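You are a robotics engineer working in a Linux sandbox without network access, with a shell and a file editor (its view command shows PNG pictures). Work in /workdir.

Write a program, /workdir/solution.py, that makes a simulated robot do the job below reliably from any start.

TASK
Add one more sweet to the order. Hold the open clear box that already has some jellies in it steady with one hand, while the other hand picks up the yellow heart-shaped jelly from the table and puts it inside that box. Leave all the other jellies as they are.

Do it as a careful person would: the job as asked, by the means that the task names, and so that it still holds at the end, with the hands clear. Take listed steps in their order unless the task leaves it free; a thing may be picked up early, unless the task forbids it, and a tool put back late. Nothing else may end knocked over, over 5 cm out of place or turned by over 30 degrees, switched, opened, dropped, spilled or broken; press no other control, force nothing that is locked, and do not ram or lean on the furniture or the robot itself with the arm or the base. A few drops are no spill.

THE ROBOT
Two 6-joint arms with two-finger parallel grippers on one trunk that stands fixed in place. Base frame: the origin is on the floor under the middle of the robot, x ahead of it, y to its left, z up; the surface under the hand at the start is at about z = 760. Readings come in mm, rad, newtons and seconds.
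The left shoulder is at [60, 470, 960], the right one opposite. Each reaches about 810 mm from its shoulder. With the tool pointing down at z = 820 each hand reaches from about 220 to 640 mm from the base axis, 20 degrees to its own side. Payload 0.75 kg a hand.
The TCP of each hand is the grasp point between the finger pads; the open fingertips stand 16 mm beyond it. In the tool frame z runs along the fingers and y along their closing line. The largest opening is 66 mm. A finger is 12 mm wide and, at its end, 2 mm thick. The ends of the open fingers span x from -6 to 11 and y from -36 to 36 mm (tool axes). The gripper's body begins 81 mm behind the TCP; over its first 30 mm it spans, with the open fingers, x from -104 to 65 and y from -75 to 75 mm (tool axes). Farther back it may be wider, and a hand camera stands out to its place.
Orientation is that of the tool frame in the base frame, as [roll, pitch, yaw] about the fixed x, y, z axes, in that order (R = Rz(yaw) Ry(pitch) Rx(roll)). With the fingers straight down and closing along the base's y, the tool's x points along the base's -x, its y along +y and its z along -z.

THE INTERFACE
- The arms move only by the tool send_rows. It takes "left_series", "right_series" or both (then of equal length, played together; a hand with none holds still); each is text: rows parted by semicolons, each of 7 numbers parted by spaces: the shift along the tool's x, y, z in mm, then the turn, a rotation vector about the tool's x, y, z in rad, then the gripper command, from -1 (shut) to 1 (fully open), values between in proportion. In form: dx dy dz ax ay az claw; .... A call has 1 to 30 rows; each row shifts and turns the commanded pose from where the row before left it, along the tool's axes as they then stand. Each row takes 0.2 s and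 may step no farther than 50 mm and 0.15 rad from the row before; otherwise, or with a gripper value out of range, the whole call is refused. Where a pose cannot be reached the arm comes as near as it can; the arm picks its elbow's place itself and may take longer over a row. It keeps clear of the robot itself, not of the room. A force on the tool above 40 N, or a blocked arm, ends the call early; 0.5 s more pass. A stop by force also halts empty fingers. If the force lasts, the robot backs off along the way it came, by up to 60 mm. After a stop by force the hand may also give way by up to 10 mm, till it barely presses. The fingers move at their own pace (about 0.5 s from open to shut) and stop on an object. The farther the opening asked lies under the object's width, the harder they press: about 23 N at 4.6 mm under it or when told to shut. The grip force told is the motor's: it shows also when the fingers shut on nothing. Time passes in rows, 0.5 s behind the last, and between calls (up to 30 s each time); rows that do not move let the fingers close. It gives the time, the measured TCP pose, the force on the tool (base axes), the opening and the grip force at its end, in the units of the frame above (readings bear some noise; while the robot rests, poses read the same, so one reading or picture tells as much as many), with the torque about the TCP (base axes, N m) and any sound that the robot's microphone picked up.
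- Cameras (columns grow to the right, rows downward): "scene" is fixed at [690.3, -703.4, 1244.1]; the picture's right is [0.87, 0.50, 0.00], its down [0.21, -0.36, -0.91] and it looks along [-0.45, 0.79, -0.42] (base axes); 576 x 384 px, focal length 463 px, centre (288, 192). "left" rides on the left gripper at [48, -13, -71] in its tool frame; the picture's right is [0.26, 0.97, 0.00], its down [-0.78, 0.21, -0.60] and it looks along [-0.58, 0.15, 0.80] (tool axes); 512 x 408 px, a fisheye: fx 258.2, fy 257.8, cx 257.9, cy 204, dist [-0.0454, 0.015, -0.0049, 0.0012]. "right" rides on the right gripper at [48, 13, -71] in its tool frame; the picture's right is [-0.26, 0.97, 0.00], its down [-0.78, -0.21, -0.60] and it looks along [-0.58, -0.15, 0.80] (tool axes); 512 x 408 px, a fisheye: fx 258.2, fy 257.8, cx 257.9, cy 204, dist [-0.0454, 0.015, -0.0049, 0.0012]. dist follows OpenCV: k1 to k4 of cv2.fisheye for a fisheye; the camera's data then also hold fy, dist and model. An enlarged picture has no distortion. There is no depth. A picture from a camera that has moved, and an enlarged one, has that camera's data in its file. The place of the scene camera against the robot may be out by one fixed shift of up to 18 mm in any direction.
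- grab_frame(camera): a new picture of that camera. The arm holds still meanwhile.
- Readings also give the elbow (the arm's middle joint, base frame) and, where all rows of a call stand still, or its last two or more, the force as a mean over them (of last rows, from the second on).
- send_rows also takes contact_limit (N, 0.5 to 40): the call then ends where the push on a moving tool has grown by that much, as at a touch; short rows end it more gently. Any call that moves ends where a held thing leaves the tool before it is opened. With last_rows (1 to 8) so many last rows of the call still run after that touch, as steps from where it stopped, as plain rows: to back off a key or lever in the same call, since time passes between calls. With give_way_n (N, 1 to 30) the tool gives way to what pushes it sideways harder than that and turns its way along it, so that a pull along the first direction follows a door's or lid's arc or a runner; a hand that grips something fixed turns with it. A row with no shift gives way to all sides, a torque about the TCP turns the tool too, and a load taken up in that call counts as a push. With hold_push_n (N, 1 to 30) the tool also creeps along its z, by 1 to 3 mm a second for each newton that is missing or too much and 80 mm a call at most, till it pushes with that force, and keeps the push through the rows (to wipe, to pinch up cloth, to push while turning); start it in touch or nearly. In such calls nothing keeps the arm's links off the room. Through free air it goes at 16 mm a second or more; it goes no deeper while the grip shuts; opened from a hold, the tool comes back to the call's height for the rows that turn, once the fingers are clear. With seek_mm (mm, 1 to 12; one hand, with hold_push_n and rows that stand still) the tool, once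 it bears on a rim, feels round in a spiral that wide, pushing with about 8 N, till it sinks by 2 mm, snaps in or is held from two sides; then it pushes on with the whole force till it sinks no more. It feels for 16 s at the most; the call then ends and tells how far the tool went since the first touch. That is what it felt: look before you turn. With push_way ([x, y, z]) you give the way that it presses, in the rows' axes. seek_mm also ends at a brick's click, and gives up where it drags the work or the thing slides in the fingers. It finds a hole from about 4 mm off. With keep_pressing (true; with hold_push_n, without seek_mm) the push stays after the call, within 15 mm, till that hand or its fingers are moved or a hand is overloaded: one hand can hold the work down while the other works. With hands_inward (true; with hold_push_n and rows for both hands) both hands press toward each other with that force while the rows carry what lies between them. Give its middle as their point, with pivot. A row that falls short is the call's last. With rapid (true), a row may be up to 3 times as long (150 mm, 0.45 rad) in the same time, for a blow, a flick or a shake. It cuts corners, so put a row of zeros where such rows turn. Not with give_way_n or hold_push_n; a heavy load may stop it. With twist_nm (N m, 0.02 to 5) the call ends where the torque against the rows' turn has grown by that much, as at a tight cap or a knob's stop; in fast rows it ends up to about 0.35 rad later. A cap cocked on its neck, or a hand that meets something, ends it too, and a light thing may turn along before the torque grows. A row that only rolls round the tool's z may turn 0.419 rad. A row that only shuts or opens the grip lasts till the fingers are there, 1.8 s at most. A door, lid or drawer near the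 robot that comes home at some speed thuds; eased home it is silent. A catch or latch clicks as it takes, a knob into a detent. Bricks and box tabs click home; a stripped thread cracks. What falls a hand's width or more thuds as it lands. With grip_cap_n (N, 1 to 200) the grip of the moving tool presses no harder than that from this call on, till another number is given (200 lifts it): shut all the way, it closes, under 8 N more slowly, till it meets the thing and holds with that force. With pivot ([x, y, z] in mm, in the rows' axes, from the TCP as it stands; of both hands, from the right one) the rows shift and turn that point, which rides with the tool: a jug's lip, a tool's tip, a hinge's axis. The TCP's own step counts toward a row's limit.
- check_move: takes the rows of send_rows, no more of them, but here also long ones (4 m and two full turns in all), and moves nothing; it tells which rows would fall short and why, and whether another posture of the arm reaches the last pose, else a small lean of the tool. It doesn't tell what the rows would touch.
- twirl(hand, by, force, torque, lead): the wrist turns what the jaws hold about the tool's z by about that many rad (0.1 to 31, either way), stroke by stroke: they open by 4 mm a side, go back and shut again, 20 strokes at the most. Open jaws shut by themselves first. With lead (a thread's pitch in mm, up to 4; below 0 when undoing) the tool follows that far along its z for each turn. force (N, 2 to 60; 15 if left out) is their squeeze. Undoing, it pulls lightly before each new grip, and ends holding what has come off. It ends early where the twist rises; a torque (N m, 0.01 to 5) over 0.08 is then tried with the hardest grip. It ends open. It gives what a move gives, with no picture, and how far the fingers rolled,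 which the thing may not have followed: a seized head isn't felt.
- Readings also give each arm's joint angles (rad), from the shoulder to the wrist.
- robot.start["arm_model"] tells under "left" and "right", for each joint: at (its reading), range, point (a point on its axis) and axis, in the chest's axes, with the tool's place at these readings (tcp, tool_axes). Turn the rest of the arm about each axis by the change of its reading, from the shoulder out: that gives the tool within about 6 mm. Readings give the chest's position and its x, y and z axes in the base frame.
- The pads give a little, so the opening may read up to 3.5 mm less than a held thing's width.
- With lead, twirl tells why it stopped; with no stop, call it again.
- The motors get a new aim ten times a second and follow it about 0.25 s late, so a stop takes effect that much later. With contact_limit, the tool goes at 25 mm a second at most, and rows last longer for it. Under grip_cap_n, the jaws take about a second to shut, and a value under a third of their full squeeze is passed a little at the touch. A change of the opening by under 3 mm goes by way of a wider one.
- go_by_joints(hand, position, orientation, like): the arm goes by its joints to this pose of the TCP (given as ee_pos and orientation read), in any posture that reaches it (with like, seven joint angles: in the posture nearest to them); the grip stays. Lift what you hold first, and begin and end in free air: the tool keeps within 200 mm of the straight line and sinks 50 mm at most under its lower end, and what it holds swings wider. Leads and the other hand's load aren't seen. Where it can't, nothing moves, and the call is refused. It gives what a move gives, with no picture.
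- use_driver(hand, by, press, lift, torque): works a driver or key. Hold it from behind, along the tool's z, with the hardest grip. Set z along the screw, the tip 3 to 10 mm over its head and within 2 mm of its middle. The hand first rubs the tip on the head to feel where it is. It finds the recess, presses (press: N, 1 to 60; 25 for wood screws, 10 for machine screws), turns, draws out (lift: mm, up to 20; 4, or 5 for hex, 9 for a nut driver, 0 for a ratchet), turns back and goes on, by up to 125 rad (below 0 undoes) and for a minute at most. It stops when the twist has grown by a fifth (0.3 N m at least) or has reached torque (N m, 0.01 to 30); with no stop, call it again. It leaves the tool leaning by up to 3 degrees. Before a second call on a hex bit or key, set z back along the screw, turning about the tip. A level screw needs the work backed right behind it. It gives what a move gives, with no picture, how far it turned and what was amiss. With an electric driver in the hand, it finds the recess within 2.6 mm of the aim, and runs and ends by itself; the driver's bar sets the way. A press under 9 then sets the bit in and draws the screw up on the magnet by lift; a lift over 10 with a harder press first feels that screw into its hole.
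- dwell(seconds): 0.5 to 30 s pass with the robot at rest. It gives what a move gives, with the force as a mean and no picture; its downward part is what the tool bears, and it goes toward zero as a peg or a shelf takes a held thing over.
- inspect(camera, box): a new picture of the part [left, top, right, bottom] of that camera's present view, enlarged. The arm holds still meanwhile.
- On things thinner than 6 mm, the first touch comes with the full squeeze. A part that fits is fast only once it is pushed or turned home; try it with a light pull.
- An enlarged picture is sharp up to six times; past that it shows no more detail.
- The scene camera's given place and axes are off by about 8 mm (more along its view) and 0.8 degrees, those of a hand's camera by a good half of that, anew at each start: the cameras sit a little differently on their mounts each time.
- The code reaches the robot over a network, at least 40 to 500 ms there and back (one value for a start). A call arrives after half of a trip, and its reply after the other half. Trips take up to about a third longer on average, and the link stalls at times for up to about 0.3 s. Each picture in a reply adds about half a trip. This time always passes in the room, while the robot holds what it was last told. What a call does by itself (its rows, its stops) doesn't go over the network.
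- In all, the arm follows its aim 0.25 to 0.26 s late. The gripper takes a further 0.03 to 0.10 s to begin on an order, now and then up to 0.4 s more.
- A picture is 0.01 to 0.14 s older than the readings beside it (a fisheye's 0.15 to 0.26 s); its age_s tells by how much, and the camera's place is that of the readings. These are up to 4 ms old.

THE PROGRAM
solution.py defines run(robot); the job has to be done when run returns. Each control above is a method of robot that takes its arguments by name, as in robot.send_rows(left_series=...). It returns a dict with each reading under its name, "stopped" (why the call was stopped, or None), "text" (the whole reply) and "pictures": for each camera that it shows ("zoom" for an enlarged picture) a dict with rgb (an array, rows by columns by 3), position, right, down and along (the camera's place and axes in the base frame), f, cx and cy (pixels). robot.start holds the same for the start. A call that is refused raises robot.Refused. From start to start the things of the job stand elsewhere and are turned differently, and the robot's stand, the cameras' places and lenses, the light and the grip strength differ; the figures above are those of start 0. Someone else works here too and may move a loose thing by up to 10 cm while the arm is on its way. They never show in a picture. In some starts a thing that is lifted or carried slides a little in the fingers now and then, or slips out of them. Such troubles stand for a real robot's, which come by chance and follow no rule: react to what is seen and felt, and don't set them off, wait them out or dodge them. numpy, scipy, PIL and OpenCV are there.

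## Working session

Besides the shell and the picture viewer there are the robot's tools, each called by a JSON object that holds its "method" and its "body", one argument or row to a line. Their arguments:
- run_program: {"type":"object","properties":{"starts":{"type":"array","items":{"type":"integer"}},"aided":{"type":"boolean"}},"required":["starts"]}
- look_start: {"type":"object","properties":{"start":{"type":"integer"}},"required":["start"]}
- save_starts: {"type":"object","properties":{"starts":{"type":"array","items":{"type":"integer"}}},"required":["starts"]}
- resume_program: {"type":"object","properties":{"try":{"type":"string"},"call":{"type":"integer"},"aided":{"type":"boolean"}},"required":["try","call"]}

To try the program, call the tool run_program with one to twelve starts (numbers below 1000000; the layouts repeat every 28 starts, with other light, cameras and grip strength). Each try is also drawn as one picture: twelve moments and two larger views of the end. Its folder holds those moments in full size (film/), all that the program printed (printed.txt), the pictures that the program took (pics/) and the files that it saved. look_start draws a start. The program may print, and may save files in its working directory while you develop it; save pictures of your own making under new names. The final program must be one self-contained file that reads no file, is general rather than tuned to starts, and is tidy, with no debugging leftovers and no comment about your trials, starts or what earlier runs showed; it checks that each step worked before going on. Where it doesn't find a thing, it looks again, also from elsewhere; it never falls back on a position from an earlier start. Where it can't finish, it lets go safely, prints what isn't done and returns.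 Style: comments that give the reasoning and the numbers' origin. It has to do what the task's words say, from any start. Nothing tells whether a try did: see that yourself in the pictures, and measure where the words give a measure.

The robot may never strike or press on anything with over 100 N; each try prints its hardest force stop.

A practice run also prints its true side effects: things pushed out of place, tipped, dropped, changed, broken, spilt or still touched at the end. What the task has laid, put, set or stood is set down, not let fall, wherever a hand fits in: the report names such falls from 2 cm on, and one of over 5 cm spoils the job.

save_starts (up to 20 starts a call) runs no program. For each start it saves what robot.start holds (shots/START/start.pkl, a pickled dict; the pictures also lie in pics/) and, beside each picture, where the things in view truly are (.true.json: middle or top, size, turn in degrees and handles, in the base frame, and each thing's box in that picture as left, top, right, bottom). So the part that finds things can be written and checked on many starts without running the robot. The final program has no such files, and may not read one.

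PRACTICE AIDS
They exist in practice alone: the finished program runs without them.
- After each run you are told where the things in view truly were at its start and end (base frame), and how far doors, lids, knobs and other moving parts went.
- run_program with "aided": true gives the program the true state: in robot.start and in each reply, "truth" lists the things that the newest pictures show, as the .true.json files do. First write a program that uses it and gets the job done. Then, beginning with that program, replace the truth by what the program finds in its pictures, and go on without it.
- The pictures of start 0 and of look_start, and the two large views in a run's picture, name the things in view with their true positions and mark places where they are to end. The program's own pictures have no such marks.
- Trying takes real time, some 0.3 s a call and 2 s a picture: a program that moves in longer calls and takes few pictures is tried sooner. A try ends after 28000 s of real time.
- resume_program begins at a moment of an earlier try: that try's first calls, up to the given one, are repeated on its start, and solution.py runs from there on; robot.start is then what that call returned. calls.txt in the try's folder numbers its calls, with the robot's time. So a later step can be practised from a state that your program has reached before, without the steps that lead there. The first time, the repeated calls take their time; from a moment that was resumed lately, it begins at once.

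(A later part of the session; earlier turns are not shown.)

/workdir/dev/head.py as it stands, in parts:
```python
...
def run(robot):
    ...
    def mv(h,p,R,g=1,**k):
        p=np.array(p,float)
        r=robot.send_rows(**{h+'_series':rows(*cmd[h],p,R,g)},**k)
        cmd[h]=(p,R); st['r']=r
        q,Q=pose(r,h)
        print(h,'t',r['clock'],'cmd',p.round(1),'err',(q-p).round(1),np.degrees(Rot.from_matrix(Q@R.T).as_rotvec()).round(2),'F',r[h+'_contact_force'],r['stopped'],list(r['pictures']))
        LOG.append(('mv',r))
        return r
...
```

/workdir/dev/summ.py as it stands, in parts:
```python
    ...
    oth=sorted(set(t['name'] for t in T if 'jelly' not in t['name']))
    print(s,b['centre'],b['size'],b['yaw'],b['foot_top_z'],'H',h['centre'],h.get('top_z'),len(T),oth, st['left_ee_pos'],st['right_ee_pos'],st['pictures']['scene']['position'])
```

View /workdir/viz/a.png

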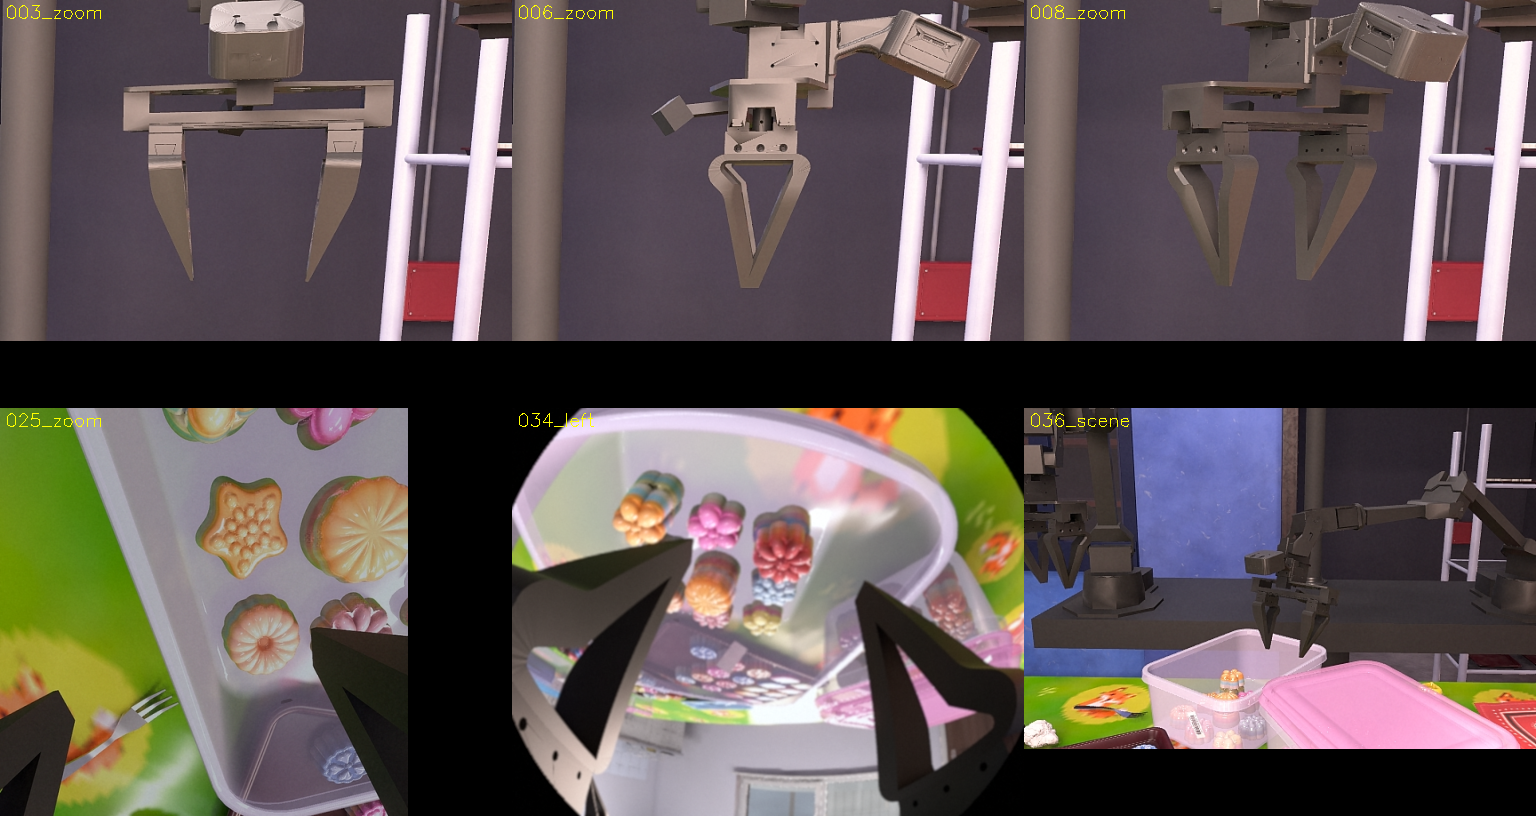

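```bash
cd /workdir && cat > dev/outline.py <<'E'
import pickle,numpy as np,cv2
from scipy.spatial.transform import Rotation as Rot
L=pickle.load(open('runs/004_start4/log.pkl','rb'))
Z=[r for k,r in L if k=='zoom'][:2]
outs=[]
for r,ax in zip(Z,(1,0)):
    k=r['pictures']['zoom'];print(k['f'],k['rgb'].shape)
    p=np.array(r['left_ee_pos']);R=Rot.from_euler('xyz',r['left_orientation']).as_matrix()
    S=3
    a,z=np.meshgrid(np.arange(-120,120,1/S),np.arange(-150,40,1/S))
    P=p+a[...,None]*R[:,ax]+z[...,None]*R[:,2]
    d=P-k['position']
    x=k['cx']+k['f']*(d@k['right'])/(d@k['along']);y=k['cy']+k['f']*(d@k['down'])/(d@k['along'])
    im=cv2.remap(k['rgb'],x.astype('f4'),y.astype('f4'),cv2.INTER_CUBIC)
    im=(255*(im/255.)**0.7).astype('u1')
    for t in range(-120,120,20):
        cv2.line(im,((t+120)*S,0),((t+120)*S,1000),(0,160,0),1);cv2.putText(im,str(t),((t+120)*S,565),0,.4,(255,255,0))
    for t in range(-140,40,20):
        cv2.line(im,(0,(t+150)*S),(1000,(t+150)*S),(0,160,0),1);cv2.putText(im,str(t),(0,(t+150)*S),0,.4,(255,255,0))
    outs.append(im)
    print(R.T@(k['position']-p))
cv2.imwrite('viz/a.png',np.hstack(outs)[...,::-1])
E
python3 dev/outline.py
```

```text
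1446.9 (384, 576, 3)Traceback (most recent call last):
  File "/workdir/dev/outline.py", line 8, in <module>
    p=np.array(r['left_ee_pos']);R=Rot.from_euler('xyz',r['left_orientation']).as_matrix()
               ~^^^^^^^^^^^^^^^
KeyError: 'left_ee_pos'
```

View /workdir/viz/a.png

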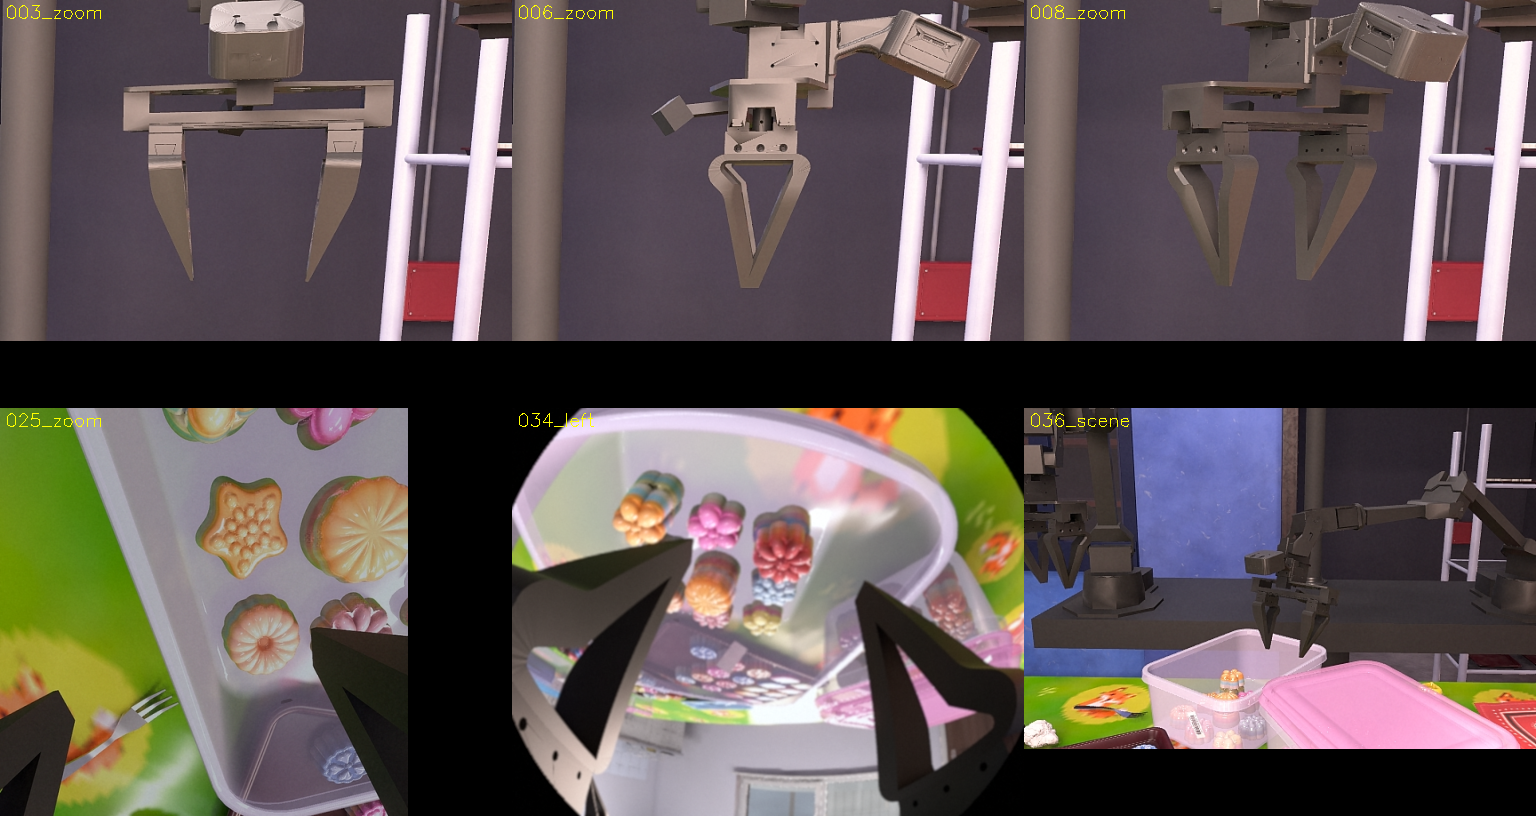

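```bash
cd /workdir && sed -i "s/^Z=.*/Z=[{**L[i-1][1],**r} for i,(k,r) in enumerate(L) if k=='zoom'][:2]/" dev/outline.py && python3 dev/outline.py && python3 -c "
import pickle
L=pickle.load(open('runs/004_start4/log.pkl','rb'))
print([list(r) for k,r in L if k=='pic'][0]); print([list(r) for k,r in L if k=='mv'][0])"
```

```text
1446.9 (384, 576, 3)
[-807.7701137    -8.08708168  -84.50480768]
1446.9 (384, 576, 3)
[   3.42613342 -804.84047299  -81.79599408]
['stopped', 'text', 'taken', 'truth', 'pictures']
['stopped', 'text', 'clock', 'left_ee_pos', 'left_orientation', 'left_contact_force', 'left_moment', 'left_finger_gap', 'left_gripper_force', 'left_joint angles', 'left_elbow', 'right_ee_pos', 'right_orientation', 'right_contact_force', 'right_moment', 'right_finger_gap', 'right_gripper_force', 'right_joint angles', 'right_elbow', "right joints allow a turn about the tool's z of", 'chest position', 'chest axes', 'truth', 'pictures']
```

View /workdir/viz/a.png

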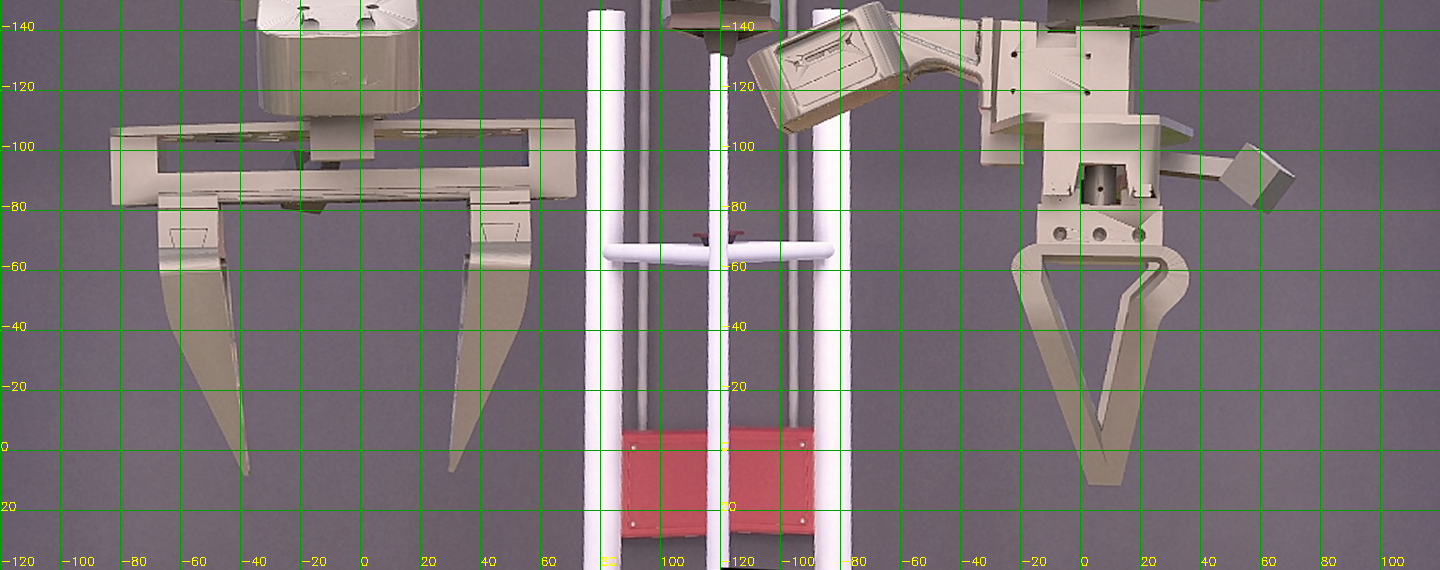

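```bash
cd /workdir && cat > dev/geo.py <<'E'
import numpy as np,cv2,pickle,json
from scipy.spatial.transform import Rotation as Rot
from scipy.optimize import least_squares
def camR(k):
    R=np.array([k['right'],k['down'],k['along']],float).T
    U,_,V=np.linalg.svd(R);return U@V
def proj(k,P,R=None,p=None):
    R=camR(k) if R is None else R; p=np.array(k['position']) if p is None else p
    d=(np.asarray(P,float)-p)@R
    if 'dist' in k:
        r=np.hypot(d[...,0],d[...,1])+1e-9;t=np.arctan2(r,d[...,2]);D=k['dist']
        td=t*(1+D[0]*t**2+D[1]*t**4+D[2]*t**6+D[3]*t**8)
        return np.stack([k['cx']+k['f']*td*d[...,0]/r,k['cy']+k['fy']*td*d[...,1]/r],-1)
    return np.stack([k['cx']+k['f']*d[...,0]/d[...,2],k['cy']+k['f']*d[...,1]/d[...,2]],-1)
def jelly_pts(t):
    c=np.array(t['centre']);a=np.linspace(0,2*np.pi,24,endpoint=False)
    ring=lambda r,z:np.c_[c[0]+r*np.cos(a),c[1]+r*np.sin(a),np.full(24,z)]
    return np.vstack([ring(20,t['top_z']-22),ring(18,t['top_z']-6),ring(12,t['top_z']-1)])
def truecam(k,things):
    J=[t for t in things if 'jelly' in t['name'] and 'box' in t]
    if len(J)<3: return None
    R0=camR(k);p0=np.array(k['position'])
    P=np.array([jelly_pts(t) for t in J]);B=np.array([t['box'] for t in J],float)
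    def f(x):
        q=proj(k,P,Rot.from_rotvec(x[:3]).as_matrix()@R0,p0+x[3:])
        return np.r_[(np.c_[q.min(1),q.max(1)]-B).ravel(),x[3:]/15]
    s=least_squares(f,np.zeros(6),loss='soft_l1',x_scale=[.01]*3+[3]*3)
    s=least_squares(f,s.x,loss='cauchy',x_scale=[.01]*3+[3]*3)
    return s.x,np.median(abs(s.fun)),len(J)
E
cat > dev/err.py <<'E'
import sys;sys.path.insert(0,'dev')
from geo import *
np.set_printoptions(precision=1,suppress=True,linewidth=200)
for s in range(0,28,2):
    st=pickle.load(open(f'shots/{s}/start.pkl','rb'));o=[]
    for c in('left','right'):
        T=json.load(open(f'shots/{s}/pics/000_{c}.true.json'))['things']
        r=truecam(st['pictures'][c],T)
        if r:o+=[c,np.degrees(r[0][:3]),r[0][3:],round(r[1],1),r[2]]
    print(s,*o)
L=pickle.load(open('runs/004_start4/log.pkl','rb'))
for k,r in L:
    if k=='pic':
        (c,K),=r['pictures'].items()
        x=truecam(K,r['truth'])
        if x: print(c,K['position'],np.degrees(x[0][:3]),x[0][3:],round(x[1],1),x[2])
        else: print(c,sum('box' in t for t in r['truth']))
E
python3 dev/err.py
```

```text
0 left [ 0.8 -5.5 -6.3] [ -9.1  -1.5 -23.1] 1.4 10 right [-1.6 -3.4  2.7] [ -2.2   6.7 -20.4] 0.7 12
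2 left [ 3.9 -1.1 -3.1] [14.8 -7.2 -3.1] 0.8 6 right [1.1 2.4 0.3] [  0.7 -11.9  -2.7] 0.5 12
4 left [ 0.1 -0.3 -0.7] [ 8.6 -4.2 -0.2] 1.3 12 right [ 2.9 -1.9 -1.2] [-4.5  0.6 -7.1] 0.6 14
6 left [0.7 1.  1.2] [ 1.4 -9.3  2.6] 0.9 13 right [ 0.9 -3.3 -1.8] [-15.4  13.6 -12.7] 0.8 8
8 left [-6.  -0.5 -0.3] [ 1.5 36.1 -2.5] 0.4 3 right [ 1.7 -1.8 -0.6] [ -2.4  10.6 -14.8] 0.7 11
10 left [-0.3 -1.   1.8] [1.7 2.3 1.8] 1.0 12 right [ 0.4 -2.9  1. ] [-11.7  12.7 -16.4] 0.5 9
12 left [-0.2 -1.   4. ] [  1.4  -1.3 -16.9] 0.9 9 right [ 0.7  1.3 -2.4] [ -5.3  -0.1 -10.7] 0.4 8
14 left [-1.8  2.2 -2.1] [3.9 9.3 0.3] 0.9 11 right [-4.1 -2.1  0. ] [  1.4  -8.5 -27.2] 0.7 12
16 left [ 4.6  0.8 -0.6] [  7.3 -29.2   5.8] 1.7 13 right [ 5.9  4.6 -5.2] [ -0.4 -12.3   6.5] 0.8 13
18 left [ 1.  -2.1  0.2] [ -1.7   0.7 -12.3] 1.4 13 right [-2.6 -5.8 -2.5] [ -6.4   1.6 -34.9] 1.1 11
20 left [ 0.1  0.2 -1. ] [ 12.9  12.4 -14.4] 1.0 9 right [-2.1 -0.9  0.7] [ -6.   -5.1 -16.6] 1.0 13
22 left [1.8 2.5 2.4] [ 2.2 -1.2 22.5] 2.6 12 right [ 6.1 -1.1 -5.8] [-14.2  -6.3 -11.8] 0.8 12
24 left [-4.9  2.2 -2.6] [-1.  11.9  9.5] 1.1 11 right [-0.7 -5.  -1.7] [-10.7   3.2 -25.4] 0.8 12
26 left [ 0.5 -0.9  1.3] [16.1 -1.8  3.7] 1.3 11 right [ 2.6 -1.  -0.6] [  1.9   6.4 -17.8] 0.7 12
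left 0
right 0
right 0
right 0
right 0
right 0
right 0
right 0
left 0
left 0
left 0
scene 0
```

```bash
cd /workdir && cat > dev/kin.py <<'E'
import numpy as np
from scipy.spatial.transform import Rotation as Rot
from scipy.optimize import least_squares
class Kin:
    def __init__(s,start,h):
        m=start['arm_model'][h];s.at=np.array(m['at']);s.pt=np.array(m['point'])+start['chest position'];s.ax=np.array(m['axis'])
        s.tcp=np.array(m['tcp'])+start['chest position'];s.R=Rot.from_matrix(np.array(m['tool_axes']).T).as_matrix()
    def fk(s,q):
        p,R=s.tcp,s.R
        for i in range(6,-1,-1):
            T=Rot.from_rotvec(s.ax[i]*(q[i]-s.at[i])).as_matrix();p=T@(p-s.pt[i])+s.pt[i];R=T@R
        return p,R
    def ik(s,p,R,q0):
        def f(q):
            a,A=s.fk(q);return np.r_[a-p,200*Rot.from_matrix(A@R.T).as_rotvec(),q[2]]
        return least_squares(f,q0,method='lm').x
E
cat > dev/lag.py <<'E'
import sys,re;sys.path.insert(0,'dev')
from geo import *;from kin import *
np.set_printoptions(precision=2,suppress=True,linewidth=200)
L=pickle.load(open('runs/004_start4/log.pkl','rb'))
st=L[0][1];K={h:Kin(st,h) for h in('left','right')}
lines=[l for l in open('runs/004_start4/printed.txt') if ' cmd ' in l]
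prev={h:np.array(st[h+'_joint angles']) for h in K}
for l,r in zip(lines,[r for k,r in L if k=='mv']):
    h=l.split()[0];a=[np.array(x.replace(',',' ').split(),float) for x in re.findall(r'\[([^\]]+)\]',l)]
    q=np.array(r[h+'_joint angles']);Q=Rot.from_euler('xyz',r[h+'_orientation']).as_matrix()
    p,R=K[h].fk(q)
    qc=K[h].ik(a[0],Rot.from_rotvec(np.radians(a[2])).as_matrix().T@Q,q)
    ii=[0,1,3,4,5,6]
    print(h[0],'fkerr',p-r[h+'_ee_pos'],'moved',np.degrees(q-prev[h])[ii].round(0),'lag',np.degrees(qc-q)[ii]);prev[h]=q
E
python3 dev/lag.py
```

```text
r fkerr [-0.33 -0.37 -0.26] moved [-22. -26.  40.   0. -14. -23.] lag [ 0.03 -1.03  0.81 -0.15 -0.58  0.38]
l fkerr [-0.14 -0.37 -0.16] moved [ -6.   6.   0.   0.  -6. -18.] lag [-0.12  1.04 -1.08 -0.09  0.06 -0.21]
l fkerr [-0.14 -0.56 -0.06] moved [-0.  1. -1.  0.  0. 90.] lag [-0.07  0.31  0.01 -0.08 -0.03  0.11]
l fkerr [ 0.33 -0.16 -0.06] moved [ -0.   0.   0.   0.   0. -43.] lag [ 0.05  0.33 -0.03 -0.24 -0.1  -0.4 ]
l fkerr [ 0.16  0.2  -0.41] moved [ -9. -21.  41.  -0. -19. -44.] lag [ 0.04 -1.66  1.3  -0.14 -0.6  -0.07]
r fkerr [ 0.04 -0.13 -0.24] moved [ 10.  22. -26.   0.   3.  10.] lag [ 0.31  0.83 -0.53 -0.26  0.05  0.37]
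r fkerr [-0.19 -0.14 -0.2 ] moved [ -5.   7. -10.   0.   3.  -5.] lag [-0.03  0.99 -0.94 -0.26  0.2   0.04]
r fkerr [ 0.33 -0.59 -0.92] moved [ 0.  4. -6.  0.  2. 35.] lag [ 0.41  0.59 -0.43 -0.24  0.24  0.53]
r fkerr [ 0.18 -0.02 -0.35] moved [ -9.  -7.  21.   0. -13.  -9.] lag [-0.09 -1.36  0.24 -0.24 -0.15  0.02]
r fkerr [-0.22 -0.04 -0.23] moved [ -0.   1.   8.   0. -10.  -1.] lag [ 0.2   0.77  0.31 -0.36 -0.34  0.54]
r fkerr [-0.13 -0.4  -0.07] moved [-0.  4.  5.  0. -8.  0.] lag [ 0.31  0.69  0.46 -0.36 -0.41  0.52]
r fkerr [-0.42 -0.11 -0.86] moved [-24.  -2. -17.   0.  20. -24.] lag [ 0.13 -0.74 -0.43 -0.66  0.26  0.36]
l fkerr [ 0.4   0.13 -0.68] moved [ 20.  36. -49.  -9.  -3. -14.] lag [-0.03  0.55 -0.38 -0.07 -0.51 -0.3 ]
l fkerr [ 0.36 -0.03  0.63] moved [ -3.  18. -22.   1.   3.  -4.] lag [-0.1   0.66 -0.32  0.06 -0.47 -0.06]
l fkerr [ 0.21 -0.2   0.06] moved [-0.  3.  5.  0. -8.  1.] lag [-0.04 -0.19  1.94 -0.27 -1.43  0.53]
```

```bash
cd /workdir && cat > solution.py <<'E'
import numpy as np, pickle
from scipy.spatial.transform import Rotation as Rot
LOG=[]
def down(yaw,lean=0): return Rot.from_euler('yz',[lean,yaw]).as_matrix()@np.diag([-1.,1,-1])
class Arm:
    def __init__(s,robot,h):
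        s.robot,s.h=robot,h; s.take(robot.start); s.cp,s.cR=s.p.copy(),s.R.copy(); s.g=1; s.yaw=0;s.lean=0
    def take(s,r):
        s.r=r;s.p=np.array(r[s.h+'_ee_pos'],float);s.R=Rot.from_euler('xyz',r[s.h+'_orientation']).as_matrix()
    def send(s,poses):
        rows=[]
        for p,R in poses:
            rows.append([*(s.cR.T@(p-s.cp)),*Rot.from_matrix(s.cR.T@R).as_rotvec(),s.g]);s.cp,s.cR=p,R
        for i in range(0,len(rows),30):
            r=s.robot.send_rows(**{s.h+'_series':';'.join(' '.join('%.5f'%v for v in r) for r in rows[i:i+30])});s.take(r)
            LOG.append(('mv',dict(r,hand=s.h,cp=s.cp,cR=s.cR)))
            ex=[k for k in r if 'short' in k]
            if r['stopped'] or ex: print('  !!',r['stopped'],[r[k] for k in ex])
    def go(s,p,yaw,lean=0,tol=2):
        p=np.array(p,float)
        n=max(1,int(np.ceil(max(np.linalg.norm(p-s.cp)/25,abs(yaw-s.yaw)/.11,abs(lean-s.lean)/.06))))
        dR=Rot.from_matrix(s.cR@down(s.yaw,s.lean).T).as_matrix()
        s.send([(s.cp+(p-s.p)*t,dR@down(s.yaw+(yaw-s.yaw)*t,s.lean+(lean-s.lean)*t)) for t in np.arange(1,n+1)/n])
        s.yaw,s.lean=yaw,lean;R=down(yaw,lean);es=[]
        for i in range(10):
            e=p-s.p;es.append(round(float(np.linalg.norm(e)),1))
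            if es[-1]<tol:break
            s.send([(s.cp+e*min(1,20/es[-1]),R@s.R.T@s.cR)])
        print(s.h,s.r['clock'],p.round(),es,np.degrees(Rot.from_matrix(s.R@R.T).as_rotvec()).round(1),(s.cp-s.p).round(1),s.r[s.h+'_finger_gap'])
    def pic(s,tag):
        r=s.robot.grab_frame(camera=s.h);LOG.append(('pic',dict(s.r,**r,hand=s.h,tag=tag) if 0 else {**s.r,**r,'hand':s.h,'tag':tag}))
    def zoom(s,tag,box):
        r=s.robot.inspect(camera=s.h,box=box);LOG.append(('zoom',{**s.r,**r,'hand':s.h,'tag':tag}))
def run(robot):
    LOG.append(('start',robot.start))
    T=robot.start['truth']
    box=[t for t in T if t['name']=='order box'][0]; heart=[t for t in T if t['name']=='heart jelly'][0]
    L,R=Arm(robot,'left'),Arm(robot,'right')
    H=np.array(heart['centre']);B=np.array(box['centre'])
    k=robot.start['pictures']['scene'];d=B-k['position'];half=k['f']*170/(d@k['along'])
    x=k['cx']+k['f']*d@k['right']/(d@k['along']);y=k['cy']+k['f']*d@k['down']/(d@k['along'])
    r=robot.inspect(camera='scene',box=[max(0,int(x-half)),max(0,int(y-half*.7)),min(576,int(x+half)),min(384,int(y+half*.7))]);LOG.append(('szoom',r))
    a=np.radians(box['yaw']);u=np.array([np.cos(a),np.sin(a),0]);v=np.array([-np.sin(a),np.cos(a),0])
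    B[2]=0;y=a-np.pi/2
    try:
        L.go([H[0]-30,H[1]+20,980],0,tol=20);L.pic('h980')
        R.go(B-60*u-10*v+[0,0,1000],y,tol=20);R.pic('r1000')
        for z in (945,905):
            R.go(B-92*u-50*v+[0,0,z],y);R.pic('r%d'%z)
        R.zoom('r905',[130,30,380,280])
        L.go([H[0]-10,H[1]+10,890],0);L.pic('h890')
        L.go([H[0]-10,H[1]+10,890],-1.);L.pic('h890b')
        L.go([H[0]-10,H[1]+10,835],-1.);L.pic('h835');L.zoom('h835',[160,50,360,210])
        L.go([H[0]-10,H[1]+10,930],-1.,tol=20)
        L.g=0.15
        P=B+20*u+70*v;lean=np.arcsin(max(0,(np.hypot(*(P[:2]-[60,470]))-585)/200/.92))
        ax=np.array([0,0,1.])*np.cos(lean)+v*np.sin(lean)
        L.go(P+[0,0,880]+ax*90+20*v,y-np.pi,lean,tol=20);L.pic('p970')
        L.go(P+[0,0,880]+ax*30,y-np.pi,lean);L.pic('p910')
        if lean<.4:
            L.go(P+[0,0,850],y-np.pi,lean);L.pic('p850')
    finally:
        pickle.dump(LOG,open('log.pkl','wb'))
E
```

```text
(no output)
```

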